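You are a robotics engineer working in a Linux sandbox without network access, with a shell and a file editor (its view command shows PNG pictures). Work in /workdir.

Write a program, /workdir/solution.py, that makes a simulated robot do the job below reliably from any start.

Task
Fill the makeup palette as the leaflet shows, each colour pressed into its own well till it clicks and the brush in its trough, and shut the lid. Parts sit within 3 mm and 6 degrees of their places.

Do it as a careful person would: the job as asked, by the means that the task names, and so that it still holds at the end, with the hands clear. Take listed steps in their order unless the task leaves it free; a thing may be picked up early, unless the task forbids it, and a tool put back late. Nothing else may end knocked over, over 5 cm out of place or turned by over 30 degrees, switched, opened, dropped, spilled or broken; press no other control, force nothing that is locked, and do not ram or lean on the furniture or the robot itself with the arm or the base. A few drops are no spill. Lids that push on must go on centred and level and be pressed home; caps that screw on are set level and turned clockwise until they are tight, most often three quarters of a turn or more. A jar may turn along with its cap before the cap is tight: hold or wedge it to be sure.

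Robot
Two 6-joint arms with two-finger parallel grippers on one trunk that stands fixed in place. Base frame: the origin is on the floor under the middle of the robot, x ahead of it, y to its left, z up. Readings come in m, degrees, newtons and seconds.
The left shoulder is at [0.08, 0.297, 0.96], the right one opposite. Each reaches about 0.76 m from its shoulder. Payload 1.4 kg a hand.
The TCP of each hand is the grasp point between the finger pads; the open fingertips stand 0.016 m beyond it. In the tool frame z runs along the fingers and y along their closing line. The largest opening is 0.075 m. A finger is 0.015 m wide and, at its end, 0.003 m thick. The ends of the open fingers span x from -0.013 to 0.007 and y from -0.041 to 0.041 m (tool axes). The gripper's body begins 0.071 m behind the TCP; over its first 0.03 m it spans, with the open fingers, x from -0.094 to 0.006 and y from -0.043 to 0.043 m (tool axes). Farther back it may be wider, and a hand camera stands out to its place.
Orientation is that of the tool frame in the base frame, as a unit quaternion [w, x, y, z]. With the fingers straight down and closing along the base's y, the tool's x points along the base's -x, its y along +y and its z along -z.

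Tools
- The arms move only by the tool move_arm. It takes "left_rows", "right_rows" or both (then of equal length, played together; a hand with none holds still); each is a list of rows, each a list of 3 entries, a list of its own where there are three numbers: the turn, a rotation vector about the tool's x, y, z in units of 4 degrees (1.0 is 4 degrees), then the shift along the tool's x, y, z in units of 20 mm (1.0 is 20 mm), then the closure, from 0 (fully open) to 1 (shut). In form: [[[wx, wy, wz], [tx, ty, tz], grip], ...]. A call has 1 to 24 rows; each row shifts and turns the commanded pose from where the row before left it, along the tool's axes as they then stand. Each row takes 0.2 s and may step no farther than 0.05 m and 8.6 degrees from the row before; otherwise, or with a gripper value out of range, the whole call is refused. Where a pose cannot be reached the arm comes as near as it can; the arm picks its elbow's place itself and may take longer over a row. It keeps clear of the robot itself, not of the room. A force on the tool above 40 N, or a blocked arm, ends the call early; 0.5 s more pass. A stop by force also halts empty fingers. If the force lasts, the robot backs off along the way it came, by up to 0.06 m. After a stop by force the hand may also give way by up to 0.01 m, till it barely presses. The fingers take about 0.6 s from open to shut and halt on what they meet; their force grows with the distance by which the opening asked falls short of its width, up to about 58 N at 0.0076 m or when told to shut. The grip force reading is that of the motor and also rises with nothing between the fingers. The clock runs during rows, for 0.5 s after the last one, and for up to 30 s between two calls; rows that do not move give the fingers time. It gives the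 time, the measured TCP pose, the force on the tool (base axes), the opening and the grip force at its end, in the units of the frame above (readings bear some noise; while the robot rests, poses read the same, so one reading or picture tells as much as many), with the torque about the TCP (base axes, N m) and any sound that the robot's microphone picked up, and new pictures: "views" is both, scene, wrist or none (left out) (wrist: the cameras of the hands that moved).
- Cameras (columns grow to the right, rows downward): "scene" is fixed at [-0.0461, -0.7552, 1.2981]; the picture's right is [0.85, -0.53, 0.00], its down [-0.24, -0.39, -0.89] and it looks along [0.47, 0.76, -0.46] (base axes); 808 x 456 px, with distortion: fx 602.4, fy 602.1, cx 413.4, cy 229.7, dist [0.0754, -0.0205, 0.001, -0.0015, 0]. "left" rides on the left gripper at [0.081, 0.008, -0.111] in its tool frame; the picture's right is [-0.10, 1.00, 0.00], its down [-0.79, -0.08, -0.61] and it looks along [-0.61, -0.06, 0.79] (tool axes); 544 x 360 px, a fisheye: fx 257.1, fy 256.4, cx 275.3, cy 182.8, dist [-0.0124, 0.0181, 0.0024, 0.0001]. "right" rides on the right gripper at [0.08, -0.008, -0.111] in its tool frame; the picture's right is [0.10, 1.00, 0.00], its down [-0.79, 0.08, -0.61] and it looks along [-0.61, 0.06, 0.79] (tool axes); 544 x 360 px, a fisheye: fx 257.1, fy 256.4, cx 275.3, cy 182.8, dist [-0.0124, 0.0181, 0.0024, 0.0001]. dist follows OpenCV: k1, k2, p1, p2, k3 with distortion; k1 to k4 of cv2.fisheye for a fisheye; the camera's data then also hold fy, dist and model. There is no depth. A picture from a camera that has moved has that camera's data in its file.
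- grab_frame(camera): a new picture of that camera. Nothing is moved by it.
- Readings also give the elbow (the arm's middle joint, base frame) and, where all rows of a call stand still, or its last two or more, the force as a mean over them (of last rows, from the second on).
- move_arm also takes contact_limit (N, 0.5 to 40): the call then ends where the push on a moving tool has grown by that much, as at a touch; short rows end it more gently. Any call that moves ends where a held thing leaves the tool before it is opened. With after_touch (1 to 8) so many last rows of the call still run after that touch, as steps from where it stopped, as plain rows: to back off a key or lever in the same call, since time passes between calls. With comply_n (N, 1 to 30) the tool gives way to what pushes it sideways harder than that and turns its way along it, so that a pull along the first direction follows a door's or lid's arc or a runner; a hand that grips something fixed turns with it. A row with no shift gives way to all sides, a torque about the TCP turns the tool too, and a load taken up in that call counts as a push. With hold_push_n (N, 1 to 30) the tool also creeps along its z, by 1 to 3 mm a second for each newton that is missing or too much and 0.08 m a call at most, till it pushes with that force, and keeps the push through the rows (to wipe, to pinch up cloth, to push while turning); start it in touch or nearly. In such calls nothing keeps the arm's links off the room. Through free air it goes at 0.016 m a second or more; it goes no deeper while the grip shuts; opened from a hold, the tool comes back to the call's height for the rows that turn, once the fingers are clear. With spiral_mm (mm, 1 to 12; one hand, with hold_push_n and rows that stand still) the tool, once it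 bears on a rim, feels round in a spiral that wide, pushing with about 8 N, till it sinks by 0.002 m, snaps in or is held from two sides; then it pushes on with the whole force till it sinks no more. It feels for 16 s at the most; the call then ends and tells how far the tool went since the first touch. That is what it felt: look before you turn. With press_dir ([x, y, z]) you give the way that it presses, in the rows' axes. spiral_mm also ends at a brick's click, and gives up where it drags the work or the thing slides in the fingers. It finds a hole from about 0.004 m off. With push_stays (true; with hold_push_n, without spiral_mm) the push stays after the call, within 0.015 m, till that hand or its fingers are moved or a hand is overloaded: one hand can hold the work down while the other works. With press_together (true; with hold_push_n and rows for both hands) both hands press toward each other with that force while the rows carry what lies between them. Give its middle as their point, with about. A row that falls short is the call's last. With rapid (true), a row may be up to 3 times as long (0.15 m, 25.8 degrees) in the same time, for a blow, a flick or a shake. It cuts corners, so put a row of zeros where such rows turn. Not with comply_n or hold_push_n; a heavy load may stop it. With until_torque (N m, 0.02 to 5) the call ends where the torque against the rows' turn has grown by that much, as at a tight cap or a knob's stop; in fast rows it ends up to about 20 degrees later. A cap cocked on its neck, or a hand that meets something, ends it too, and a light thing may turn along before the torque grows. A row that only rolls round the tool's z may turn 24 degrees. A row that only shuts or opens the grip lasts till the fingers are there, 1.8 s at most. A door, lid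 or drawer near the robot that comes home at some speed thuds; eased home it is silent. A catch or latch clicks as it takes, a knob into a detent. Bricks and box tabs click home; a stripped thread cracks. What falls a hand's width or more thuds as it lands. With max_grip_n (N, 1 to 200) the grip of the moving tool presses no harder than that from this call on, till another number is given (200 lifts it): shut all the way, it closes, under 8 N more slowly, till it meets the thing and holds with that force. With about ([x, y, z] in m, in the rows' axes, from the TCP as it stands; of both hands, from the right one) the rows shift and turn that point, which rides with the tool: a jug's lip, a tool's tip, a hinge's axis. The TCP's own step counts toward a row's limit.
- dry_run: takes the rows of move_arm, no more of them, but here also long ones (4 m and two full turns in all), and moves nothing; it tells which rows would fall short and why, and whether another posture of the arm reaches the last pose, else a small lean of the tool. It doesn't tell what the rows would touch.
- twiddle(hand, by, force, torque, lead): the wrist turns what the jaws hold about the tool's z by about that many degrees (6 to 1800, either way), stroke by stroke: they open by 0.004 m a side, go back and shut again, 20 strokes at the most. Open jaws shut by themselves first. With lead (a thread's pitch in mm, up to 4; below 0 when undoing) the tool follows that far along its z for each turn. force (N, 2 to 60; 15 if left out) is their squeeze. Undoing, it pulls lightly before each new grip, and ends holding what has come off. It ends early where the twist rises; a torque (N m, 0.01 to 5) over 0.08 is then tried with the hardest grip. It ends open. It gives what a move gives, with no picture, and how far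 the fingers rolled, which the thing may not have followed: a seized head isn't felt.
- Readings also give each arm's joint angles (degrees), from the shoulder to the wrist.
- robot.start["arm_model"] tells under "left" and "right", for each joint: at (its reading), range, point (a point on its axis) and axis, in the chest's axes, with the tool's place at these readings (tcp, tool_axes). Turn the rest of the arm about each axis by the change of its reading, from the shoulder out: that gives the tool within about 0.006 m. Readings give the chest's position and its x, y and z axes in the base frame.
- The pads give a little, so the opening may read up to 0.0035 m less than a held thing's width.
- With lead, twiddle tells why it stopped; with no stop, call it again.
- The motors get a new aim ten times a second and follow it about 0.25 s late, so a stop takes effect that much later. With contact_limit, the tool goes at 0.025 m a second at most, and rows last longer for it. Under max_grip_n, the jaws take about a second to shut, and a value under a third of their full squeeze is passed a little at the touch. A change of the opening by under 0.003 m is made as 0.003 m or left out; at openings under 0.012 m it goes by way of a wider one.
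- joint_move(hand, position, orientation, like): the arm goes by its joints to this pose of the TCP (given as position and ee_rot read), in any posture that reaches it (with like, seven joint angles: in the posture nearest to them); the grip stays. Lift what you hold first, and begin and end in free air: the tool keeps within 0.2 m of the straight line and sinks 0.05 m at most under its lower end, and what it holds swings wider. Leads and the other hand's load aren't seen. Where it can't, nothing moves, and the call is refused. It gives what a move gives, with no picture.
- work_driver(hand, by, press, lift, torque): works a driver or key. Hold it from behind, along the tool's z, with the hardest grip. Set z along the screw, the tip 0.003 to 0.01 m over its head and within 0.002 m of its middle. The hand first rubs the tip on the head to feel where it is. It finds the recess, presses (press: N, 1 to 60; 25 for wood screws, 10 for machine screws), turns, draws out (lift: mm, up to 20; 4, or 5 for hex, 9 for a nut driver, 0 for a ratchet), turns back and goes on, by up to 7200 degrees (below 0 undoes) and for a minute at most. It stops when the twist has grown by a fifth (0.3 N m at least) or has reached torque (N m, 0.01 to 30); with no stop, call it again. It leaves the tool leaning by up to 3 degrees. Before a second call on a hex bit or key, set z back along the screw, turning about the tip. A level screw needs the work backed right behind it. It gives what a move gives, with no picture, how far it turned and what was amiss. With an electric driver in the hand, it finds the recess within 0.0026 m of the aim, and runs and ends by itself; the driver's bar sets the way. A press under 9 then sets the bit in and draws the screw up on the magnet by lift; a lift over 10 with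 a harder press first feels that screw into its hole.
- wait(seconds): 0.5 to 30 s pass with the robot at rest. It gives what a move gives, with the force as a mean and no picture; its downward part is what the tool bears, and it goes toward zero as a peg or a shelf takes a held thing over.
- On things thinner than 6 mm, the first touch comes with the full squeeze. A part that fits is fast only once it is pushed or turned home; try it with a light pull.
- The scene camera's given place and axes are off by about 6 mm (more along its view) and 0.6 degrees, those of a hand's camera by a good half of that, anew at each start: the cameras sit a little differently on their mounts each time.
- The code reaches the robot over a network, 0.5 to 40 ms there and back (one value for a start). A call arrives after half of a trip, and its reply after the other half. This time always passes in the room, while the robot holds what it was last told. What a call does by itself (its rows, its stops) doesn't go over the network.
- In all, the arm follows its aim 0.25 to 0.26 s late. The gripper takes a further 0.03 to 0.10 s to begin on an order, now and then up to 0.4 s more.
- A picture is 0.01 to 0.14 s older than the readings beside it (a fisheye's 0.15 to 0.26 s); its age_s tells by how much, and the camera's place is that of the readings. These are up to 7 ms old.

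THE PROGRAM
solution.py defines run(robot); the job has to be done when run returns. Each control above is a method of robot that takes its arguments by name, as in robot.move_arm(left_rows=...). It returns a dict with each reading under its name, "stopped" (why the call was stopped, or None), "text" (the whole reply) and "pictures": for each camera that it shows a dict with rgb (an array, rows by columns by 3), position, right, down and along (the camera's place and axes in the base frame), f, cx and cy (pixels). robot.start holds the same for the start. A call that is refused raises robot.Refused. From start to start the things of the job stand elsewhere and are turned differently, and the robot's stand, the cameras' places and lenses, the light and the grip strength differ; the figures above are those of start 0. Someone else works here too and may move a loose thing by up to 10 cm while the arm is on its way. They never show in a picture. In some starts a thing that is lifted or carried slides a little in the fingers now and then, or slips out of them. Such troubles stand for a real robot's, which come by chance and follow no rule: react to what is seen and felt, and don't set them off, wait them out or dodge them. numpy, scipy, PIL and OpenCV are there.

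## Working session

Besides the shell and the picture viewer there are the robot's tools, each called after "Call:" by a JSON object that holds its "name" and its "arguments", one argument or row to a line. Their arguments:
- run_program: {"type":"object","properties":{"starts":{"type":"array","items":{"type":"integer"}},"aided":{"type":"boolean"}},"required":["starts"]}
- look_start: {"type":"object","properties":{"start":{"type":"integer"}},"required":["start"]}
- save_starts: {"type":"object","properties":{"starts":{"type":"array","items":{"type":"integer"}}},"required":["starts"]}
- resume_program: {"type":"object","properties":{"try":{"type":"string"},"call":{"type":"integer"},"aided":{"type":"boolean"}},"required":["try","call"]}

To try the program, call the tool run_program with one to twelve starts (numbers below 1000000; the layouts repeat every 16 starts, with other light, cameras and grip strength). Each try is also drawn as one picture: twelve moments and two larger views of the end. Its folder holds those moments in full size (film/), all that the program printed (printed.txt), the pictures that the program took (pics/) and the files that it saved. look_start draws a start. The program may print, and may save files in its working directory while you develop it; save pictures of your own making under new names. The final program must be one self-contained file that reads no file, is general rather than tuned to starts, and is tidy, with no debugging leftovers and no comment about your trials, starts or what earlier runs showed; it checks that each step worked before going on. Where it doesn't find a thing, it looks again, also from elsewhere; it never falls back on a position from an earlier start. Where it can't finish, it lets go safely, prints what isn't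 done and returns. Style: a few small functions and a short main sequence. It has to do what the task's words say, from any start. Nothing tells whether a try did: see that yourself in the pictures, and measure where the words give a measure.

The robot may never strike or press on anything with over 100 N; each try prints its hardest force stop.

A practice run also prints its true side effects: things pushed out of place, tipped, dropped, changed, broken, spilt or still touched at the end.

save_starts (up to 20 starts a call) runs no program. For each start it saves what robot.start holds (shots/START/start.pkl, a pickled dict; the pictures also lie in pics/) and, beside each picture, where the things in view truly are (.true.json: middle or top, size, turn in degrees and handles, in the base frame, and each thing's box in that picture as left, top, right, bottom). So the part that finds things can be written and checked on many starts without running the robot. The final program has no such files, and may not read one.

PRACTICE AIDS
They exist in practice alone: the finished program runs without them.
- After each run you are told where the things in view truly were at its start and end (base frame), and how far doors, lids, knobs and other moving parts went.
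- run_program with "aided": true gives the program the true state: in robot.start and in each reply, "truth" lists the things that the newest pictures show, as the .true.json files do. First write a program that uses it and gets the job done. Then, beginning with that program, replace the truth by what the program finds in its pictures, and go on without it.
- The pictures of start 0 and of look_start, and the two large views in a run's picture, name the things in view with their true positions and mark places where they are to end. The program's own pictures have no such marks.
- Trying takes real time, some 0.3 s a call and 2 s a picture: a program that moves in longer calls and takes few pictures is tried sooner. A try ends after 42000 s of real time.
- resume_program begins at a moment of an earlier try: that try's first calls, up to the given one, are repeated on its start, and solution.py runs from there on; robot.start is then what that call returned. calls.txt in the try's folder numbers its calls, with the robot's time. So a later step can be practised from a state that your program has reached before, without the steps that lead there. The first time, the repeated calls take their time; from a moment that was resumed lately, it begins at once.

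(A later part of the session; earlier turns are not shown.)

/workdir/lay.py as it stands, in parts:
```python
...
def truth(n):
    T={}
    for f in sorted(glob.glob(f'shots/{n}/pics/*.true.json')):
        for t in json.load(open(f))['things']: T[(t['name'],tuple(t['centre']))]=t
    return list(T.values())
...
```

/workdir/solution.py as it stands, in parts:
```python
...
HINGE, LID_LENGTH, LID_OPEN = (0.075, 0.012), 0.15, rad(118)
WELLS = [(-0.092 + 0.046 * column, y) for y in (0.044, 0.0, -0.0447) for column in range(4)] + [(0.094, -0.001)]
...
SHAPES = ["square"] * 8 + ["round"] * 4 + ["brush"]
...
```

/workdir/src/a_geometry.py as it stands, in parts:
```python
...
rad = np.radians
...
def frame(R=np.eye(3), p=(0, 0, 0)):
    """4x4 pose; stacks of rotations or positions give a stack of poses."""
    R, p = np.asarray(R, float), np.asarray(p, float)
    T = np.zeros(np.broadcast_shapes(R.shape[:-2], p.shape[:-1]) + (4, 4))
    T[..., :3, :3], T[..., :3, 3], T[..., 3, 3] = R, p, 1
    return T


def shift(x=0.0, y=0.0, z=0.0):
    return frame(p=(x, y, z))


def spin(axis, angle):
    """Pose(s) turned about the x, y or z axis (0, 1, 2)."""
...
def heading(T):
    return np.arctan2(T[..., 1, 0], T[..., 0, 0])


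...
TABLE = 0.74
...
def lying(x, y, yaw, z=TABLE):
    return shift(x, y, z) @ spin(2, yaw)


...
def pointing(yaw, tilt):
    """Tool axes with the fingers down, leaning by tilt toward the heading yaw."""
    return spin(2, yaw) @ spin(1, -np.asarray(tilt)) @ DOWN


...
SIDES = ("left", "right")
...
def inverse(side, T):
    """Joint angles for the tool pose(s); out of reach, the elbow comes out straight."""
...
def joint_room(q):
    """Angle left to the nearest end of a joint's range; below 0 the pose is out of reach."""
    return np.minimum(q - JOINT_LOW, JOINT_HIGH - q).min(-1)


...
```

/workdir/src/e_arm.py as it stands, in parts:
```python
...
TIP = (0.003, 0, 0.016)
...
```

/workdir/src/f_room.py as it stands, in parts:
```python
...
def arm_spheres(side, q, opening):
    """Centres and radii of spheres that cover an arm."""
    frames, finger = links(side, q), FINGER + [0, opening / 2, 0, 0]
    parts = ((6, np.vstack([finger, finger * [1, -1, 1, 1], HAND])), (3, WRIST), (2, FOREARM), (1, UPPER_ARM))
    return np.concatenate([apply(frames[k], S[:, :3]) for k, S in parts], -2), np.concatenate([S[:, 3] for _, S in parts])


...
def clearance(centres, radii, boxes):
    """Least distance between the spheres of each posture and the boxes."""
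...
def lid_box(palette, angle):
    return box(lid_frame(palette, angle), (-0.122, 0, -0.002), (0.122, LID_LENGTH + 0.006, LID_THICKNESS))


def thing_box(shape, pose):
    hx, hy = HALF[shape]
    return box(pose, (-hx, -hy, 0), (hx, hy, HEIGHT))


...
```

```bash
cd /workdir && cat src/c_models.py src/d_calibration.py src/e_arm.py src/f_room.py
```

```text
# ---------------------------------------------------------------- shapes of the things
# Each thing's frame lies in the middle of its underside. The palette's x runs toward the trough, its y toward the hinge.

PALETTE_HALF, PALETTE_TOP = (0.12, 0.072), 0.012
HINGE, LID_LENGTH, LID_THICKNESS, LID_OPEN = (0.075, 0.012), 0.15, 0.02, rad(118)
WELLS = [(-0.092 + 0.046 * column, y) for y in (0.044, 0.0, -0.0447) for column in range(4)] + [(0.094, -0.001)]
HALF = {"square": (0.014, 0.014), "round": (0.015, 0.015), "brush": (0.055, 0.0065)}
HEIGHT = 0.013
SHAPES = ["square"] * 8 + ["round"] * 4 + ["brush"]


def box_corners(hx, hy, low, high):
    return np.array(list(itertools.product((-hx, hx), (-hy, hy), (low, high))))


def corners(shape):
    if shape == "round":
        return np.vstack([circle(HALF[shape][0], z, 12)[:, :3] for z in (0, HEIGHT)])
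    return box_corners(*HALF[shape], 0, HEIGHT)


def well_rim(k):
    rim = {"square": rectangle(0.01464, 0.01464, PALETTE_TOP, 6, 6), "round": circle(0.0163, PALETTE_TOP, 24),
           "brush": rectangle(0.0074, 0.0568, PALETTE_TOP, 2, 20)}[SHAPES[k]]
    rim[:, :2] += WELLS[k]
    return rim


RIMS = [well_rim(k) for k in range(len(WELLS))]


def palette_edges(eye, empty):
    """The outline, but for its hinge side, and the rims of the empty wells."""
    outline = rectangle(0.1192, 0.0715, PALETTE_TOP, 46, 28, 0.003)
    outline[facing(outline, eye), 2] = 0
    return np.vstack([outline[outline[:, 7] < 0.5]] + [RIMS[k] for k in empty])


def pan_edges(shape, eye):
    hx, hy = HALF[shape]
    top, foot = (circle(hx, z, 40) if shape == "round" else rectangle(hx, hy, z, 10, 10) for z in (HEIGHT, 0))
    parts = [top, foot[facing(foot, eye)]]
    if shape == "square":
        for sx, sy in itertools.product((-1, 1), repeat=2):
            if (sx * eye[0] > hx) != (sy * eye[1] > hy):
                parts.append(edge((sx * hx, sy * hy, 0.003), (sx * hx, sy * hy, HEIGHT - 0.002), (sx, sy, 0), 3))
    return np.vstack(parts)


def finger_edges(opening):
    """The fingers' outline as their own camera sees it, in the tool frame."""
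    w = opening / 2
    return np.vstack([part for s in (1, -1) for part in (
        edge((0.007, s * (w + 0.002), 0.013), (0.007, s * (w + 0.0055), -0.006), (0, s, 0), 12),
        edge((0.007, s * (w + 0.0117), -0.025), (0.007, s * (w + 0.0221), -0.05), (0, s, 0), 12),
        edge((-0.0097, s * w, 0.012), (-0.0317, s * w, -0.02), (0, -s, 0), 14),
        edge((0.007, s * (w + 0.0005), 0.013), (0.007, s * (w + 0.002), 0.013), (0, 0, 1), 2))])


# ---------------------------------------------------------------- self-calibration

class Calibration:
    """Kalman filter for what each arm's readings leave out, and for the palette's place.

    Per arm: joint offsets, sag per lever arm, gear play, tool offset and the camera's seat on its mount."""

    ARM_SPREAD = np.r_[rad([0.8, 2, 2.5, 2.5, 2, 3]), [1e-4, 0.02, 0.02, 0.05, 0.05, 1e-4], rad([0.1] * 6),
                       [0.002] * 3, [0.003] * 3, rad([0.4] * 3)]
    PLAY = rad([0.2, 0, 0, 0, 0.12, 0.1])

    def __init__(self, start):
        n = len(self.ARM_SPREAD)
        self.part = {"left": np.arange(n), "right": np.arange(n, 2 * n)}
        self.state = np.zeros(2 * n + 3)
        self.doubt = np.diag(np.r_[self.ARM_SPREAD, self.ARM_SPREAD, 1, 1, 1] ** 2)
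        self.seat = {s: inv(read_pose(start, s)) @ camera_pose(start["pictures"][s]) for s in SIDES}

    def joint_errors(self, side, q, lag, state):
        x = state[self.part[side]]
        *joints, tool = links(side, q)
        lever = sweeps(joints, (tool @ shift(-0.044, 0, -0.1))[..., :3, 3])[..., 2]
        return x[:6] - x[6:12] * lever + (x[12:18] - self.PLAY) * lag

    def tool(self, side, q, lag, state=None):
        """True tool pose at the read joint angles; lag tells, from -1 to 1, which way each joint is driven."""
        state = self.state if state is None else state
        return forward(side, q + self.joint_errors(side, q, lag, state)) @ frame(p=state[self.part[side]][18:21])

    def joints(self, side, T):
        """Joint readings at which the tool truly has the pose T."""
        q = inverse(side, T @ frame(p=-self.state[self.part[side]][18:21]))
        return q - self.joint_errors(side, q, 0, self.state)

    def mount(self, side, state=None):
        return nudge(self.seat[side], (self.state if state is None else state)[self.part[side]][21:])

    def palette(self, state=None):
        return lying(*(self.state if state is None else state)[-3:])

    def palette_moved(self, pose, spread):
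        self.state[-3:] = pose[0, 3], pose[1, 3], heading(pose)
        self.doubt[-3:, -3:] += np.diag([spread, spread, 10 * spread]) ** 2

    def absorb(self, side, fit, predict, floor):
        """Take in a fit; predict(state) gives the fitted thing's pose in the camera's frame."""
        seen = fit.view.to_camera @ fit.pose
        noise = 0.25 * np.linalg.inv(fit.information + np.eye(6)) + np.diag(floor) ** 2
        state, J = self.state.copy(), np.zeros((6, len(self.state)))
        for _ in range(2):
            miss = between(seen, predict(state))
            for i in [*self.part[side], -3, -2, -1]:
                other = state.copy()
                other[i] += 1e-5
                J[:, i] = (between(seen, predict(other)) - miss) / 1e-5
            spread = J @ self.doubt @ J.T + noise
            gain, miss = self.doubt @ J.T @ np.linalg.inv(spread), miss + J @ (self.state - state)
            state = self.state - gain @ miss
        surprise = miss @ np.linalg.solve(spread, miss)
        if surprise < 40:
            self.state, self.doubt = state, self.doubt - gain @ J @ self.doubt
        return surprise

    def see_fingers(self, side, fit):
        return self.absorb(side, fit, lambda x: inv(self.mount(side, x)), [0.0007] * 3 + [0.01] * 3)

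    def see_palette(self, side, q, lag, fit):
        def predict(x):
            return inv(self.tool(side, q, lag, x) @ self.mount(side, x)) @ self.palette(x)
        return self.absorb(side, fit, predict, [0.0007] * 3 + [0.007, 0.007, 0.003])


# ---------------------------------------------------------------- moving an arm

FRICTION = rad([0.28, 0.78, 0.5, 0.45, 0.47, 0.39])
STIFFNESS = np.array([80, 80, 80, 18, 15, 10])
TIP = (0.003, 0, 0.016)
MAX_OPENING = 0.075


class Arm:
    def __init__(self, robot, side, calibration):
        self.robot, self.side, self.calibration = robot, side, calibration
        self.reply, self.closure = robot.start, 0.0
        self.command = read_pose(robot.start, side)

    @property
    def joints(self):
        return inverse(self.side, read_pose(self.reply, self.side))

    @property
    def lag(self):
        return np.tanh((inverse(self.side, self.command) - self.joints) / 0.002)

    @property
    def pose(self):
        return self.calibration.tool(self.side, self.joints, self.lag)

    @property
    def opening(self):
        return self.reply[self.side + "_opening"]

    def play(self, joint_path, step=0.04, rest=0, **options):
        """Command the joint angles of the path one after the other, in rows of at most step metres."""
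        rows = []
        for q in joint_path:
            goal = forward(self.side, q)
            d = between(self.command, goal)
            count = int(max(np.linalg.norm(d[:3]) / step, np.linalg.norm(d[3:]) / rad(8))) + 1
            for left in range(count, 0, -1):
                d = between(self.command, goal) / left
                rows.append([(d[3:] / rad(4)).tolist(), (d[:3] / 0.02).tolist(), self.closure])
                self.command = nudge(self.command, d)
        rows += [[[0, 0, 0], [0, 0, 0], self.closure]] * rest
        for first in range(0, len(rows), 24):
            self.reply = self.robot.move_arm(**{self.side + "_rows": rows[first:first + 24]}, **options)
            LOG.append(dict(side=self.side, cmd=self.command, o=self.reply, kw=options))
        return self.reply

    def follow(self, poses, forces=(0, 0, 0), **options):
        """Go through the poses, each joint led by its friction and by its give under the forces at the fingertips."""
        path, before = [], self.joints
        for T, force in zip(poses, np.broadcast_to(forces, (len(poses), 3))):
            q = self.calibration.joints(self.side, T)
            *joints, tool = links(self.side, q)
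            path.append(q + sweeps(joints, apply(tool, TIP)) @ force / STIFFNESS + FRICTION * np.tanh((q - before) / rad(0.15)))
            before = q
        return self.play(path, **options)

    def slide(self, goal, step=0.02, force=(0, 0, 0), **options):
        """Go straight to the goal, while the force builds up."""
        start = self.pose
        d = between(start, goal)
        count = int(max(np.linalg.norm(d[:3]) / step, np.linalg.norm(d[3:]) / rad(6))) + 1
        parts = np.arange(1, count + 1) / count
        return self.follow([nudge(start, f * d) for f in parts], np.outer(parts, force), **options)

    def grip(self, opening, **options):
        self.closure = float(np.clip(1 - opening / MAX_OPENING, 0, 1))
        return self.play([], rest=1, **options)

    def look(self):
        self.play([], rest=1, views="wrist")
        return View(self.reply["pictures"][self.side], self.pose, self.calibration.mount(self.side), self.opening)


LOG = []
# ---------------------------------------------------------------- keeping clear of the room

def beads(a, b, count):
    """Spheres (x, y, z, radius) strung from a to b."""
    return np.linspace(a, b, count)


FINGER = np.vstack([beads((0.003, 0.0015, 0.013, 0.004), (0.003 + x / 5, 0.004, 0.0, 0.0065), 3) for x in (0, -0.06)] +
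                   [beads((x / 3, 0.006, -0.012, 0.009), (x, 0.012, -0.058, 0.016), 4) for x in (-0.004, -0.042, -0.08)])
HAND = np.vstack([beads((x, -0.026, -0.088, 0.024), (x, 0.026, -0.088, 0.024), 3) for x in (-0.076, -0.044, -0.012)] +
                 [beads((-0.044, 0, -0.12, 0.04), (-0.044, 0, -0.165, 0.04), 3), [(-0.08, 0, -0.166, 0.036)],
                  beads((0.01, 0, -0.125, 0.016), (0.06, 0, -0.125, 0.016), 3), [(0.083, 0, -0.114, 0.02)]])
WRIST = beads((0, 0, 0, 0.042), (0, 0, -0.074, 0.042), 3)
FOREARM = beads((0, 0, 0.03, 0.055), (0.22, 0, 0.06, 0.04), 6)
UPPER_ARM = beads((0, 0, 0.08, 0.05), (0, 0, 0.264, 0.055), 4)


def arm_spheres(side, q, opening):
    """Centres and radii of spheres that cover an arm."""
    frames, finger = links(side, q), FINGER + [0, opening / 2, 0, 0]
    parts = ((6, np.vstack([finger, finger * [1, -1, 1, 1], HAND])), (3, WRIST), (2, FOREARM), (1, UPPER_ARM))
    return np.concatenate([apply(frames[k], S[:, :3]) for k, S in parts], -2), np.concatenate([S[:, 3] for _, S in parts])


def box(T, low, high):
    """Pose of the middle and half size of a box given by two corners in the frame T."""
    low, high = np.array(low, float), np.array(high, float)
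    return T @ frame(p=(low + high) / 2), (high - low) / 2


def clearance(centres, radii, boxes):
    """Least distance between the spheres of each posture and the boxes."""
    least = np.full(centres.shape[:-2], 0.1)
    lowest = (centres[..., 2] - radii).reshape(-1, len(radii)).min(0, initial=9)
    for T, half in boxes:
        near = lowest < T[2, 3] + np.abs(T[2, :3]) @ half + 0.02
        outside = np.abs((centres[..., near, :] - T[:3, 3]) @ T[:3, :3]) - half
        distance = np.linalg.norm(np.maximum(outside, 0), axis=-1) + np.minimum(outside.max(-1), 0)
        least = np.minimum(least, (distance - radii[near]).min(-1, initial=0.1))
    return least


def lid_frame(palette, angle):
    """Frame on the hinge with y out along the lid and z away from its outer face."""
    return palette @ shift(0, *HINGE) @ spin(0, -angle) @ spin(2, np.pi)


def lid_box(palette, angle):
    return box(lid_frame(palette, angle), (-0.122, 0, -0.002), (0.122, LID_LENGTH + 0.006, LID_THICKNESS))


def thing_box(shape, pose):
    hx, hy = HALF[shape]
    return box(pose, (-hx, -hy, 0), (hx, hy, HEIGHT))


ROBOT_BASE = [box(np.eye(4), (-0.3, -0.42, 0), (0.161, 0.42, 0.857))] + \
             [box(shift(0.06, y), (-0.05, -0.05, 0), (0.05, 0.05, 0.93)) for y in (0.3, -0.3)]
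TABLE_TOP = box(np.eye(4), (0, -1, 0), (2, 1, TABLE))
```

```bash
cd /workdir && cat src/z_exp.py; cat dev.py lay.py build.sh
```

```text
import pickle
np.set_printoptions(precision=2, suppress=True, linewidth=170)
def mm(d): return np.r_[d[:3]*1000, np.degrees(d[3:])].round(1)
def err(T, G):
    return np.r_[(T[:3,3]-G[:3,3])*1000, np.degrees(rotvec(T[:3,:3]@G[:3,:3].T))].round(1)
def see_palette(arm, cal, view, empty, wide=False):
    f = Fit(view, view.grey, view.open, lambda eye, r: palette_edges(eye, empty if r <= 5 else ()), cal.palette(), [.02,.02,.01,.05,.05,.05] if wide else [.004]*3+[.02]*3, (20,12,8,5,3,2) if wide else (8,5,3,2))
    s = cal.see_palette(arm.side, arm.joints, arm.lag, f) if f.quality > .7 else -1
    print(" palette q %.2f n %d surprise %.1f" % (f.quality, f.seen.sum(), s), err(f.pose, cal.palette()))
    return f
def calib(arm, cal, W):
    c = W[:3,3]; s = 1 if arm.side == "right" else -1
    for dx, dy, z, yaw, tilt in ((-.14,-.1,.97,.4,.1),(-.06,-.16,.93,1.2,.25),(-.08,-.02,.90,-.3,.3),(-.1,-.1,.85,.5,0.1),(-.02,-.1,.84,0.,.4)):
        arm.slide(shift(c[0]+dx, c[1]+s*dy, z) @ pointing(s*yaw, tilt), .04)
        v = arm.look()
        f = Fit(v, v.grey, v.lens, lambda e, r: finger_edges(v.opening), v.tool, [.004]*3+[.006]*3, (12,8,5,3,2))
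        if f.quality > .6: cal.see_fingers(arm.side, f)
        v.place(arm.pose, cal.mount(arm.side))
        see_palette(arm, cal, v, range(13), True)
def say(arm, tag, G=None, near=None):
    r = arm.reply
    print(tag, "t", r["t"], "err", None if G is None else err(arm.pose, G), "F", r.get(arm.side+"_mean force", r[arm.side+"_contact_force"]), {k: v for k, v in r.items() if not k.startswith(("left_", "right_", "chest", "left joints", "right joints", "head")) and k not in ("text","t","stopped","truth","pictures")} or "", end="" if near is not None else "\n")
    if near is not None: print("    ", *[(x["centre"], x["yaw"], x["tilt"], x["foot_top_z"][0]) for x in r["truth"] if "yaw" in x and (np.linalg.norm(np.array(x["centre"][:2]) - near[:2,3]) < .02)])
def sync(robot, arm, G):
    q = arm.calibration.joints(arm.side, G); T = forward(arm.side, q); x, y, z, w = Rotation.from_matrix(T[:3,:3]).as_quat()
    arm.reply = robot.joint_move(hand=arm.side, position=T[:3,3].tolist(), orientation=[w, x, y, z]); arm.command = T
    LOG.append(dict(side=arm.side, cmd=T, o=arm.reply, kw={"sync": 1}))
def run(robot):
    try: go(robot)
    finally: pickle.dump(dict(start=robot.start, log=LOG), open("log.pkl", "wb")); print(" " * 3000)
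def go(robot):
    cal = Calibration(robot.start); arm = Arm(robot, "right", cal); L = Arm(robot, "left", cal)
    tr = robot.start["truth"]; t = [t for t in tr if t["name"] == "makeup palette"][0]
    W = lying(*t["centre"][:2], rad(t["yaw"])); cal.palette_moved(W, 0); cal.doubt[-3:,-3:] = np.diag([.0005,.0005,.005])**2
    arm.slide(shift(.24,-.3,1.0) @ pointing(0,0), .04)
    arm, L = L, arm
    calib(arm, cal, W)
    rng = np.random.default_rng(1); Z = np.array([0, 0, 1.]); OUT = []
    pans = [t for t in tr if "pan" in t["name"] and t["centre"][1] > -.0 and .34 < t["centre"][0] < .5 and t["yaw"] != 163]
    for shape, name, k, tilt in (("round", "blush", 8, 15), ("square", "eye", 5, 15), ("square", "eye", 7, 28)):
        t = [p for p in pans if name in p["name"]][0]; pans.remove(t)
        X = lying(*t["centre"][:2], wrap(rad(t["yaw"]) + .3, np.pi/2) - .3 if shape == "square" else -.7)
        g = pointing(0, rad(tilt)) @ shift(-.003,0,-.016)
        arm.slide(shift(z=.08) @ X @ g); arm.grip(.05); arm.look()
        arm.slide(shift(z=.03) @ X @ g); arm.slide(shift(z=-.002) @ X @ g, .006, -3 * Z); touch = apply(arm.pose, TIP)[2]; say(arm, "touch", X @ g)
        X[2,3] = touch; extra = 0
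        for i in range(5):
            arm.slide(shift(z=.007 + extra) @ X @ g, .004); h = apply(arm.pose, TIP)[2] - touch; print("  h %.1f" % (h * 1000), end="")
            if abs(h - .007) < .0012: break
            extra = (.007 - h) / 2
        arm.grip(0, max_grip_n=30); v = arm.look(); say(arm, "grip", X @ g, X)
        if arm.opening < .02: continue
        def true():
            x = max([x for x in arm.reply["truth"] if "pan" in x["name"]], key=lambda x: x["centre"][2])
            p = [x for x in arm.reply["truth"] if x["name"] == "makeup palette"][0]
            return x, lying(*p["centre"][:2], rad(p["yaw"]))
        t = min([x for x in arm.reply["truth"] if name in x["name"]], key=lambda x: np.linalg.norm(x["centre"][:2] - X[:2,3]))
        held = inv(arm.pose) @ lying(*t["centre"][:2], heading(X), touch)
        arm.slide(shift(z=.04) @ X @ g); arm.look()
        for trial in range(24):
            a = rng.uniform(0, 6.28); off = .0015 * np.array([np.cos(a), np.sin(a)])
            W = true()[1] @ shift(*WELLS[k], PALETTE_TOP) @ spin(2, np.pi/2)
            if trial % 12 == 0:
                arm.slide(shift(z=.02) @ W @ inv(held), .03); arm.look(); bias = apply(arm.pose @ held, (0, 0, .0065)) - true()[0]["centre"]; bias[2] = 0
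                G = frame(p=bias) @ W; arm.slide(G @ shift(-.007, 0, .015) @ inv(held)); arm.slide(G @ shift(-.007, 0, -.002) @ inv(held), .005, -2.5 * Z)
                bias[2] = (arm.pose @ held)[2,3] - W[2,3]; print("bias", bias * 1000); arm.slide(shift(z=.02) @ arm.pose)
            W = frame(p=bias) @ W; G = W @ shift(*off)
            u = np.array([(-1, -1, 0), (1, 1, 0), (-1, 1, 0), (1, -1, 0)][trial % 4]) / 2**.5; c = .014 * 2**.5 if shape == "square" else .015
            lean = 20; variant = trial // 4 % 3; back = .0085
            def tipped(back, z, angle): return G @ frame(p=(c - back) * u + [0, 0, z]) @ frame(turn(rad(angle) * np.cross([0,0,1], u))) @ frame(p=-c * u) @ inv(held)
            def where(): return (inv(W) @ arm.pose @ held @ frame(p=c * u))[:3,3] * 1000 - c * u * 1000
            U = G[:3,:3] @ u
            arm.slide(tipped(back, .015, lean), .01); arm.slide(tipped(back, -.005, lean), .005, -1.5 * Z); w1 = where()
            F = np.array([.2, .4, .6, .8, 1])
            if variant == 0: arm.follow([tipped(back - (back + .002) * f, -.005, lean) for f in F], [2.5 * f * U - 1.5 * Z for f in F])
            if variant == 1: arm.follow([tipped(back - (back + .002) * f, -.005, lean) for f in F], [2 * f * U - .6 * Z for f in F])
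            if variant == 2: arm.follow([tipped(back - (back + .002) * f, -.005, lean) for f in np.r_[F, [1] * 7]], [1.5 * f * U - z * Z for f, z in zip(np.r_[F, [1] * 7], [-1.5, -1.5, 3, 3] * 3)])
            w2 = where()
            arm.follow([tipped(0, -.005, lean * (1 - f)) for f in F] + [tipped(0, -.005, 0)] * 2, [2 * U - (.7 + f) * Z for f in F] + [-3 * Z] * 2, rest=1, views="wrist"); w3 = where()
            x, P = true(); W2 = P @ shift(*WELLS[k], PALETTE_TOP) @ spin(2, np.pi/2)
            OUT.append((shape, tilt, variant, trial % 4, w1, w2, w3, apply(inv(W2), x["centre"]) * 1000, x["tilt"], mm(between(inv(frame(p=bias)) @ W, W2))[[0,1,5]]))
            arm.slide(arm.pose, .01); arm.slide(shift(z=.025) @ arm.pose, .01)
        pickle.dump(OUT, open("out.pkl", "wb"))
        arm.slide(shift(z=.04) @ X @ g); arm.slide(shift(z=.007) @ X @ g); arm.grip(.05); arm.slide(shift(z=.05) @ X @ g)
import glob,pickle,json,time
exec(''.join(open(f).read() for f in sorted(glob.glob('/workdir/src/[a-y]_*.py'))))
np.set_printoptions(precision=2,suppress=True,linewidth=170)
def draw(view,T,edges,ok=None,img=None,sc=1):
    uv=view.project(apply(T,edges[:,:3]))
    for i,u in enumerate(uv):
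        cv2.circle(img,tuple(np.round((u+.5)*sc-.5).astype(int).tolist()),0 if sc<2 else 1,(0,255,0) if ok is None or ok[i] else (0,0,255),-1)
def bgr(view,sc=1,gain=None):
    a=view.pic['rgb'][:,:,::-1].astype(np.float32);a=a*(gain or 170/np.percentile(a,80))
    return cv2.resize(np.clip(a,0,255).astype(np.uint8),None,fx=sc,fy=sc,interpolation=cv2.INTER_CUBIC)
from dev import *
def truth(n):
    T={}
    for f in sorted(glob.glob(f'shots/{n}/pics/*.true.json')):
        for t in json.load(open(f))['things']: T[(t['name'],tuple(t['centre']))]=t
    return list(T.values())
if __name__=='__main__':
  ims=[]
  for n in range(16):
    im=np.full((270,400,3),255,np.uint8);px=lambda P:np.round(np.c_[200-np.array(P)[...,1].ravel()*340,290-np.array(P)[...,0].ravel()*340]).astype(np.int32)
    for s in (.3,-.3):
        for r in (.49,.6): cv2.circle(im,tuple(px([.06,s])[0].tolist()),int(r*340),(200,200,200))
    cv2.line(im,*map(tuple,px([[.164,.42],[.164,-.42]]).tolist()),(0,0,0))
    c=0
    for t in truth(n):
        if 'yaw' not in t: continue
        T=lying(*t['centre'][:2],rad(t['yaw']));h=np.array(t['size'])/2
        R=lambda x0,x1,y0,y1:px(apply(T,[[x0,y0,0],[x1,y0,0],[x1,y1,0],[x0,y1,0]]))
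        cv2.polylines(im,[R(-h[0],h[0],-h[1],h[1])],True,(0,0,255) if 'blush' in t['name'] else (0,0,0))
        c+='pan' in t['name'] or 'brush' in t['name']
        if t['name']=='makeup palette': cv2.polylines(im,[R(-.12,.12,.075,.15)],True,(255,0,0))
    cv2.putText(im,f'{n} ({c})',(3,262),0,.5,(0,0,0));ims.append(im)
  cv2.imwrite('v/a.png',np.vstack([np.hstack(ims[i:i+4]) for i in range(0,16,4)]))
#!/bin/bash
# usage: build.sh [tail file]
cd /workdir; cat src/[a-y]_*.py ${1:-src/z_exp.py} > solution.py; python3 -m py_compile solution.py
```

```bash
cd /workdir && python3 lay.py && python3 -c "
from lay import *
for t in truth(0): print(t)
"
```

```text
{'name': 'makeup palette', 'centre': [0.466, 0.014, 0.746], 'size': [0.24, 0.144, 0.012], 'yaw': -89.0, 'tilt': 0, 'foot_top_z': [0.74, 0.752], 'box': [364, 228, 500, 313]}
{'name': 'palette brush', 'centre': [0.523, -0.289, 0.746], 'size': [0.11, 0.013, 0.013], 'yaw': -85.0, 'tilt': 0, 'foot_top_z': [0.74, 0.753], 'box': [549, 324, 615, 369]}
{'name': 'eye shadow pan', 'centre': [0.306, 0.136, 0.746], 'size': [0.028, 0.028, 0.013], 'yaw': 91.0, 'tilt': 0, 'foot_top_z': [0.74, 0.753], 'box': [311, 253, 332, 269]}
{'name': 'eye shadow pan', 'centre': [0.356, -0.075, 0.746], 'size': [0.028, 0.028, 0.013], 'yaw': -134.0, 'tilt': 0, 'foot_top_z': [0.74, 0.753], 'box': [395, 300, 416, 319]}
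{'name': 'eye shadow pan', 'centre': [0.364, 0.197, 0.746], 'size': [0.028, 0.028, 0.013], 'yaw': 163.0, 'tilt': 0, 'foot_top_z': [0.74, 0.753], 'box': [327, 233, 344, 247]}
{'name': 'eye shadow pan', 'centre': [0.454, 0.21, 0.746], 'size': [0.028, 0.028, 0.013], 'yaw': 171.0, 'tilt': 0, 'foot_top_z': [0.74, 0.753], 'box': [365, 219, 383, 232]}
{'name': 'eye shadow pan', 'centre': [0.332, 0.384, 0.746], 'size': [0.028, 0.028, 0.013], 'yaw': 87.0, 'tilt': 0, 'foot_top_z': [0.74, 0.753]}
{'name': 'eye shadow pan', 'centre': [0.447, 0.315, 0.746], 'size': [0.028, 0.028, 0.013], 'yaw': 110.0, 'tilt': 0, 'foot_top_z': [0.74, 0.753], 'box': [338, 202, 356, 214]}
{'name': 'eye shadow pan', 'centre': [0.396, 0.249, 0.746], 'size': [0.028, 0.028, 0.013], 'yaw': -3.0, 'tilt': 0, 'foot_top_z': [0.74, 0.753], 'box': [330, 218, 348, 232]}
{'name': 'eye shadow pan', 'centre': [0.478, 0.415, 0.746], 'size': [0.028, 0.028, 0.013], 'yaw': 37.0, 'tilt': 0, 'foot_top_z': [0.74, 0.753], 'box': [331, 184, 348, 194]}
{'name': 'blush pan', 'centre': [0.401, -0.203, 0.746], 'size': [0.03, 0.03, 0.013], 'yaw': -2.0, 'tilt': 0, 'foot_top_z': [0.74, 0.753], 'box': [467, 333, 488, 352]}
{'name': 'blush pan', 'centre': [0.349, 0.042, 0.746], 'size': [0.03, 0.03, 0.013], 'yaw': -143.0, 'tilt': 0, 'foot_top_z': [0.74, 0.753], 'box': [358, 270, 376, 285]}
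{'name': 'blush pan', 'centre': [0.394, -0.29, 0.746], 'size': [0.03, 0.03, 0.013], 'yaw': -48.0, 'tilt': 0, 'foot_top_z': [0.74, 0.753], 'box': [501, 369, 525, 391]}
{'name': 'blush pan', 'centre': [0.569, -0.188, 0.746], 'size': [0.03, 0.03, 0.013], 'yaw': -78.0, 'tilt': 0, 'foot_top_z': [0.74, 0.753], 'box': [546, 295, 562, 311]}
{'name': 'palette leaflet', 'centre': [0.66, 0.339, 0.873], 'size': [0.42, 0.193, 0.265], 'yaw': -89.0, 'tilt': 0, 'foot_top_z': [0.74, 1.005], 'box': [346, 52, 516, 230]}
{'name': 'palette lid', 'centre': [0.585, 0.017, 0.814], 'handles': [[0.622, 0.018, 0.881]], 'moves': 'turns', 'axis': [-0.02, 1.0, 0.0], 'pivot': [0.541, 0.016, 0.752], 'now': 118.0, 'shut_open': [0.0, 118.0], 'box': [430, 159, 534, 272]}
```

View /workdir/v/a.png

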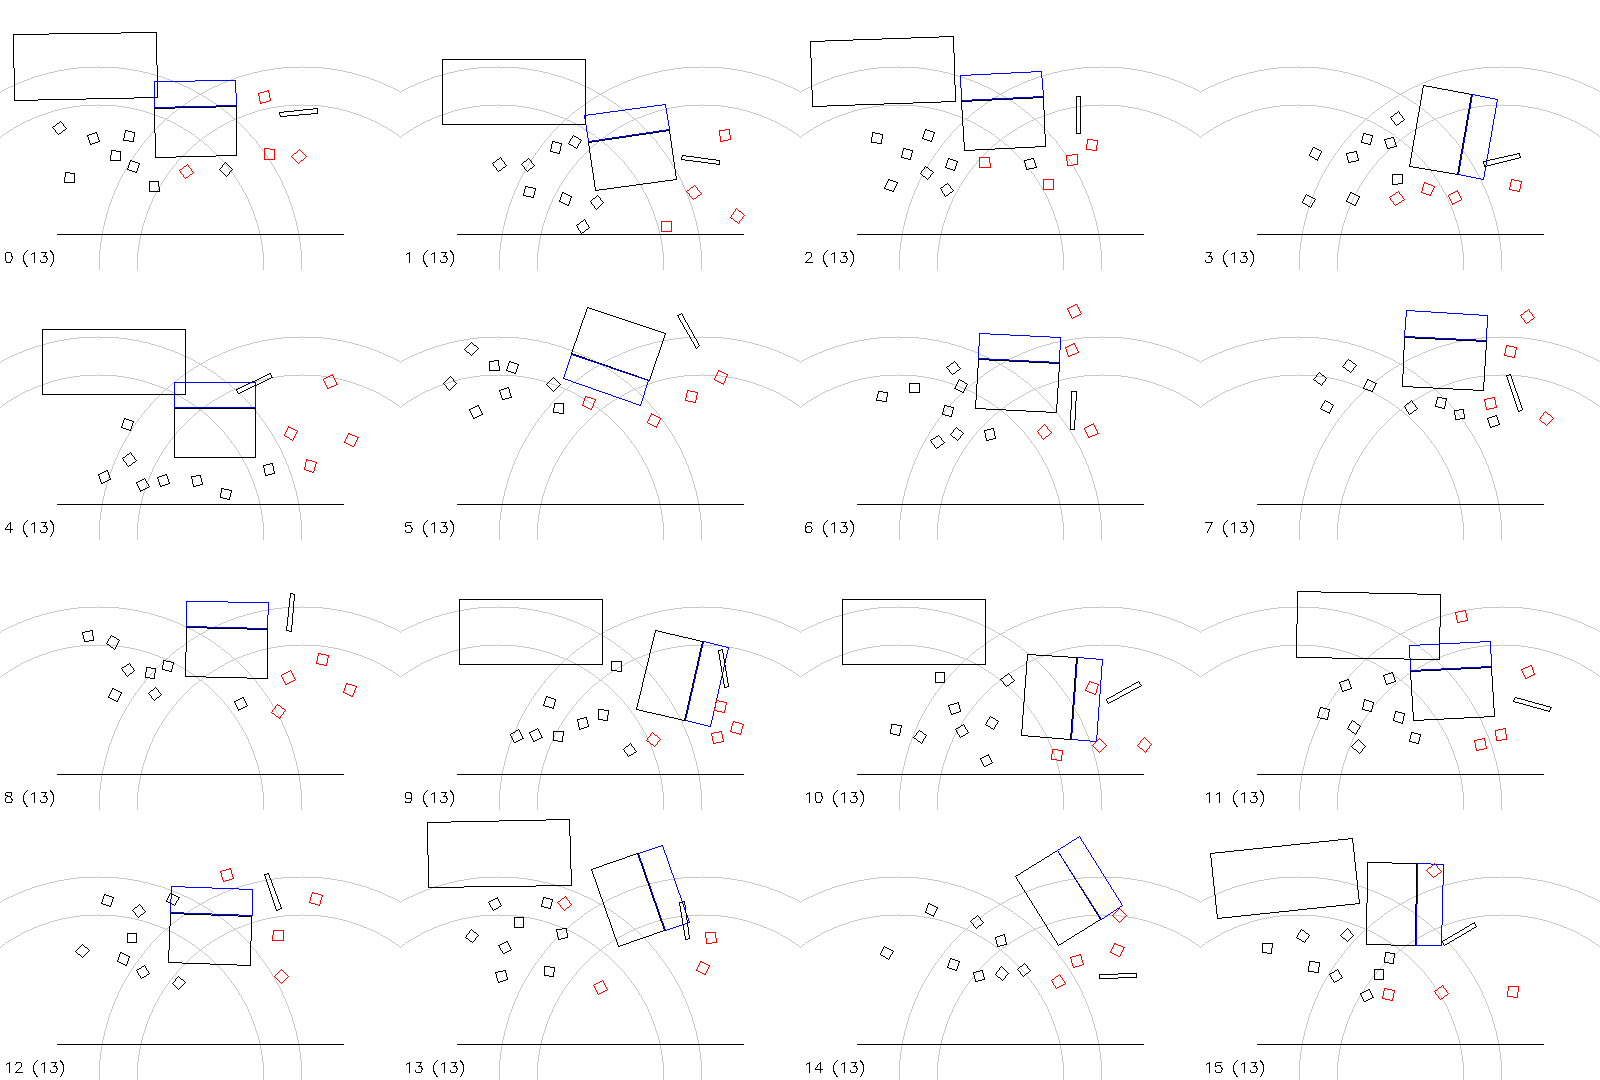

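View /workdir/start0/pics/000_scene.png

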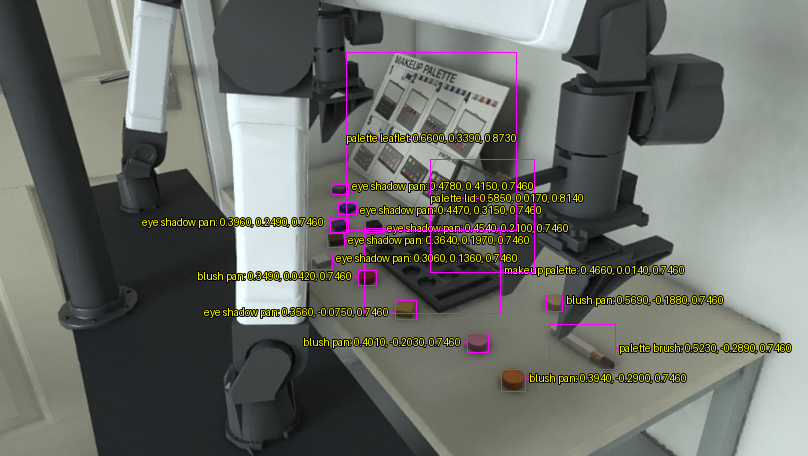

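```bash
cd /workdir && cat > t1.py <<'EOF'
from lay import *
def world(n):
    W=dict(things=[],leaflet=None)
    for t in truth(n):
        if 'yaw' not in t: continue
        T=lying(*t['centre'][:2],rad(t['yaw']))
        if t['name']=='makeup palette': W['palette']=T
        elif 'leaflet' in t['name']: W['leaflet']=T
        else: W['things'].append(({'eye':'square','blu':'round','pal':'brush'}[t['name'][:3]],T))
    return W
def leaflet_box(T):
    return box(T@shift(0,-.0965,0)@spin(0,np.arctan2(.265,.18)),(-.21,0,-.02),(.21,.32,0))
TILTS=rad(np.arange(-10,51,5))
def grips(shape,yaw0):
    H={'square':4,'round':24,'brush':2}[shape]
    h,t=np.meshgrid(np.arange(H)*2*np.pi/H,TILTS,indexing='ij')
    return h,t,shift(z=.007)@pointing(h,t)@frame(p=-np.array(TIP))
def ok(side,G,opening,boxes,m=.004):
    q=inverse(side,G); good=joint_room(q)>rad(4)
    c,r=arm_spheres(side,q[good],opening)
    g=(clearance(c,r,boxes)>m)&(clearance(c,r,ROBOT_BASE)>.012)&((c[...,2]-r)[...,r>.015].min(-1,initial=9)>TABLE+.012)
    good[good]=g
    return good
def rng(v): return '-' if not v.any() else '%d..%d'%tuple(np.degrees(TILTS[v][[0,-1]]).round())
if __name__=='__main__':
  W=world(0);print(lid_box(W['palette'],LID_OPEN)[0][:3,3],leaflet_box(W['leaflet'])[0][:3,3])
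  for n in range(16):
    W=world(n);fixed=[lid_box(W['palette'],LID_OPEN)]+([leaflet_box(W['leaflet'])] if W['leaflet'] is not None else [])
    pal=box(W['palette'],(-.12,-.072,0),(.12,.072,.012))
    out=[]
    for i,(s,T) in enumerate(W['things']):
        h,t,g=grips(s,0);B=fixed+[pal]+[thing_box(*x) for j,x in enumerate(W['things']) if j!=i]
        r=[ok(side,T@g,.045 if s!='brush' else .03,B).any(0) for side in SIDES]
        v=r[0]|r[1]
        if not v[3:7].any(): out.append('%s(%.2f,%.2f) %s/%s'%(s[0],T[0,3],T[1,3],rng(r[0]),rng(r[1])))
    print(n,'pick:',*out)
    out=[]
    for k,s in enumerate(SHAPES):
        T=W['palette']@shift(*WELLS[k],.006)@spin(2,np.pi/2);h,t,g=grips(s,0);r=[]
        for side in SIDES:
            a=ok(side,T@g,.03,fixed);lean=np.zeros_like(a)
            for u in rad([45,135,-45,-135]):
                L=spin(2,h+u)@spin(1,rad(18))@spin(2,-h-u)
                lean|=ok(side,T@shift(z=.004)@L@g,.03,fixed)
            r.append((a&lean).any(0))
        out.append('%s/%s'%(rng(r[0]),rng(r[1])))
    print('   wells:',*[out[k] for k in (0,3,4,7,8,11,12)])
EOF
time python3 t1.py
```

```text
[0.59 0.02 0.82] [0.66 0.34 0.87]
0 pick:
   wells: -10..50/40..50 25..50/15..50 -10..50/30..50 15..50/0..50 -10..50/20..50 -10..50/-10..50 25..50/0..50
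1 pick: s(0.19,0.05) -/- r(0.19,-0.20) -/-
   wells: -5..50/-5..50 25..50/-10..50 -10..50/-10..50 20..50/-10..50 -10..50/-10..50 -10..50/-10..50 -/0..50
2 pick:
   wells: 10..50/40..50 35..50/-10..50 -5..50/30..50 25..50/0..50 -10..50/-10..50 -10..50/-10..50 40..50/0..50
3 pick: b(0.38,-0.30) -/-
   wells: -/10..50 30..50/-10..50 -/15..50 20..50/-10..50 50..50/20..50 -10..50/-10..50 10..50/-10..10
4 pick: b(0.52,-0.16) -/- s(0.20,-0.07) -/- s(0.22,0.17) -10..-5/45..45
   wells: -10..50/5..50 15..50/-10..50 -10..50/0..50 5..50/-10..50 -10..50/-10..50 -10..50/-10..50 20..50/0..50
5 pick: b(0.68,-0.26) -/35..45 s(0.52,0.14) 45..45/- s(0.62,0.38) 25..45/- r(0.46,0.04) 40..45/40..45
   wells: -/25..50 -/- -/30..50 -/- -/30..50 -/- -/-
6 pick: r(0.73,-0.22) -/- r(0.62,-0.21) -/40..45
   wells: 20..50/40..50 50..50/-10..50 15..50/30..50 40..50/0..50 -10..50/15..50 25..50/-10..50 50..50/0..50
7 pick: r(0.72,-0.37) -/45..45
   wells: -/45..50 -/25..50 45..50/30..50 -/-10..50 25..50/20..50 -/-10..50 -/10..50
8 pick: b(0.64,-0.27) -/25..45
   wells: 30..50/35..50 -/-10..50 20..50/25..50 50..50/-10..50 -10..50/-10..50 30..50/-10..50 -/0..50
9 pick: b(0.48,-0.36) -/- s(0.24,-0.09) -10..45/-10..45 r(0.36,-0.35) -/-
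   wells: -/-10..50 50..50/-10..50 -/-5..50 40..50/-10..50 -/-10..50 25..50/-10..50 30..50/-10..10
10 pick: b(0.41,-0.36) -/- s(0.21,0.04) -/- r(0.42,-0.27) -/- r(0.22,-0.17) -10..45/-10..0 r(0.25,-0.29) -/-
   wells: -/-10..50 25..50/-10..50 45..50/-10..50 15..50/-10..50 30..50/-10..50 -10..50/-10..50 5..50/-10..10
11 pick: s(0.25,0.12) -10..35/-10..45 r(0.63,-0.18) -/-
   wells: 15..50/-10..50 50..50/-10..50 5..50/-10..50 35..50/-10..50 -10..50/-10..50 25..50/-10..50 -/0..50
12 pick: b(0.61,-0.21) -/35..45 s(0.59,0.08) -/- r(0.66,-0.08) -/-
   wells: -10..50/35..50 35..50/5..50 -5..50/25..50 25..50/-5..50 -10..50/-10..50 -10..50/-10..50 35..50/0..50
13 pick: b(0.53,-0.25) -/-
   wells: -/- -/15..50 -/- 50..50/0..50 -/- 30..50/-10..50 35..50/-10..40
14 pick: r(0.54,-0.35) -/-10..-10
   wells: -/50..50 -/-10..50 -/50..50 -/-10..50 -/35..50 -/-10..50 -/-10..50
15 pick: b(0.49,-0.17) -/- r(0.68,-0.10) -/-
   wells: -/- 25..50/20..50 -/- 20..50/30..50 -/- -10..50/30..50 5..50/-
real	0m4.654s
user	0m4.419s
sys	0m0.201s
```

```bash
cd /workdir && cat > t2.py <<'EOF'
from t1 import *
for n,xy in ((1,(.19,.05)),(1,(.19,-.2)),(4,(.2,-.07)),(4,(.22,.17)),(10,(.21,.04)),(10,(.25,-.29)),(6,(.73,-.22))):
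    W=world(n);fixed=[lid_box(W['palette'],LID_OPEN)]+([leaflet_box(W['leaflet'])] if W['leaflet'] is not None else [])
    i=np.argmin([np.hypot(*(T[:2,3]-xy)) for s,T in W['things']]);s,T=W['things'][i]
    B=fixed+[box(W['palette'],(-.12,-.072,0),(.12,.072,.012))]+[thing_box(*x) for j,x in enumerate(W['things']) if j!=i]
    print(n,s,T[:2,3],np.degrees(heading(T)).round())
    H=np.arange(-180,180,15);Ti=np.arange(-45,56,5)
    h,t=np.meshgrid(rad(H),rad(Ti),indexing='ij')
    G=shift(*T[:2,3],TABLE+.007)@pointing(h,t)@frame(p=-np.array(TIP))
    for side in SIDES:
        a=ok(side,G,.045,B)
        print('  ',side,*['%d:%d..%d'%(H[j],*Ti[a[j]][[0,-1]]) for j in range(len(H)) if a[j].any()])
        if not a.any():
            q=inverse(side,G);c,r=arm_spheres(side,q,.045);sc=np.minimum(np.minimum(clearance(c,r,B),clearance(c,r,ROBOT_BASE)),np.minimum(joint_room(q)*.1,(c[...,2]-r)[...,r>.015].min(-1)-TABLE))
            j=np.unravel_index(sc.argmax(),sc.shape);print('      best',H[j[0]],Ti[j[1]],sc.max().round(3),np.degrees(q[j]).round(),clearance(c,r,ROBOT_BASE)[j].round(3))
EOF
time python3 t2.py
```

```text
1 square [0.19 0.05] -146.0
   left -30:-30..-25 -15:-20..-15 0:-20..-15 15:-25..-15 30:-30..-25
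   right -30:-30..-25 -15:-20..-15 0:-20..-15 15:-25..-15 30:-25..-25
1 round [ 0.19 -0.2 ] 90.0
   left 15:-15..-15 30:-30..-20
   right -30:-25..-20 -15:-25..-15 0:-30..-15 15:-30..-15 30:-30..-20
4 square [ 0.2  -0.07] 78.0
   left -45:-20..-20 -30:-20..-15 -15:-25..-15 0:-25..-15 15:-25..-15 30:-25..-15 45:-20..-20
   right -45:-25..-20 -30:-25..-15 -15:-25..-15 0:-25..-15 15:-25..-15 30:-25..-15 45:-20..-20
4 square [0.22 0.17] -152.0
   left -75:-25..5 -60:-15..-5 -45:-15..-10 -30:-15..-10 -15:-20..-10 0:-20..-10 15:-20..-10 30:-30..-10 45:-20..-10 60:-20..-5 75:-30..5
   right -45:-15..-10 -30:-15..-10 -15:-15..-10 75:5..5 120:45..45 135:45..45 150:40..45 165:35..40
10 square [0.21 0.04] -62.0
   left -60:-30..-15 -45:-30..-10 -30:-25..-15 -15:-25..-15 0:-25..-15 15:-25..-15 30:-25..-15 45:-25..-10 60:-25..-15
   right -45:-30..-10 -30:-25..-15 -15:-25..-15 0:-25..-15 15:-25..-15 30:-25..-15 45:-20..-10 60:-20..-15
10 round [ 0.25 -0.29] 132.0
   left
      best -75 55 -0.022 [ -71.   59.   -5. -109.   -3.   -2.] 0.02
   right
      best -60 -25 0.001 [-21.  33.  40. -54.  16. -37.] 0.047
6 round [ 0.73 -0.22] 116.0
   left
      best -165 -45 -0.028 [ -47.   94.  -76.  -43.   39. -127.] -0.012
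   right
      best 30 50 0.009 [  3.  79. -52. -74.  21.  18.] 0.016
real	0m0.915s
user	0m0.973s
sys	0m0.066s
```

```bash
cd /workdir
cat > t2.py <<'EOF'
from dev import *
ims=[]
for s,idx in ((16,None),(19,None)):
    d=pickle.load(open(f'runs/004_start{s}/log.pkl','rb'))
    print([(i,e['side'][0],e['tag']) for i,e in enumerate(d['log']) if e['o'].get('pictures')])
EOF
python3 t2.py; cat mont.py
```

```text
[(2, 'l', 'survey'), (3, 'l', 'survey'), (4, 'l', 'survey'), (5, 'l', 'survey'), (6, 'l', 'leaflet'), (7, 'l', 'pal'), (8, 'l', 'pal'), (9, 'l', 'pal'), (10, 'l', 'pal'), (11, 'l', 'pal'), (12, 'l', 'pal'), (14, 'l', 'grip'), (15, 'l', 'grip'), (16, 'r', 'survey'), (17, 'r', 'survey'), (18, 'r', 'survey'), (19, 'r', 'survey'), (20, 'r', 'pal'), (21, 'r', 'pal'), (22, 'r', 'pal'), (23, 'r', 'pal'), (24, 'r', 'pal'), (25, 'r', 'pal'), (27, 'r', 'grip'), (28, 'r', 'grip')]
[(2, 'l', 'survey'), (3, 'l', 'survey'), (4, 'l', 'survey'), (5, 'l', 'survey'), (6, 'l', 'leaflet'), (7, 'l', 'pal'), (8, 'l', 'pal'), (9, 'l', 'pal'), (10, 'l', 'pal'), (11, 'l', 'pal'), (12, 'l', 'pal'), (14, 'l', 'grip'), (15, 'l', 'grip'), (16, 'r', 'survey'), (17, 'r', 'survey'), (18, 'r', 'survey'), (19, 'r', 'survey'), (20, 'r', 'pal'), (21, 'r', 'pal'), (22, 'r', 'pal'), (23, 'r', 'pal'), (24, 'r', 'pal'), (25, 'r', 'pal'), (27, 'r', 'grip'), (28, 'r', 'grip')]
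import sys,cv2,numpy as np
# usage: mont.py out cols scale files...  (hand pictures are turned upright)
out,cols,sc=sys.argv[1],int(sys.argv[2]),float(sys.argv[3])
ims=[]
for f in sys.argv[4:]:
    a=cv2.imread(f)
    if a.shape[:2]==(360,544): a=np.ascontiguousarray(a[::-1,::-1])
    a=cv2.resize(a,None,fx=sc,fy=sc,interpolation=cv2.INTER_CUBIC if sc>1 else cv2.INTER_AREA)
    cv2.putText(a,f.split('/')[-1][:-4],(3,12),0,0.45,(0,255,255),1)
    ims.append(a)
H=max(a.shape[0] for a in ims);W=max(a.shape[1] for a in ims)
ims=[np.pad(a,((0,H-a.shape[0]),(0,W-a.shape[1]),(0,0))) for a in ims]
while len(ims)%cols: ims.append(np.zeros_like(ims[0]))
cv2.imwrite(out,np.vstack([np.hstack(ims[i:i+cols]) for i in range(0,len(ims),cols)]))
```

```bash
cd /workdir && cat > t2.py <<'EOF'
from dev import *
ims=[]
for s,idx in ((16,(17,18,21)),(19,(3,17,19))):
    d=pickle.load(open(f'runs/004_start{s}/log.pkl','rb'))
    for i in idx:
        e=d['log'][i];a=e['o']['pictures'][e['side']]['rgb'][::-1,::-1,::-1].astype(np.float32)
        ims.append(np.clip(255*(a/np.percentile(a,90))**.7*.85,0,255).astype(np.uint8))
cv2.imwrite('v/a.png',np.vstack([np.hstack(ims[i:i+3]) for i in (0,3)]))
EOF
python3 t2.py
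```

```text
(no output)
```

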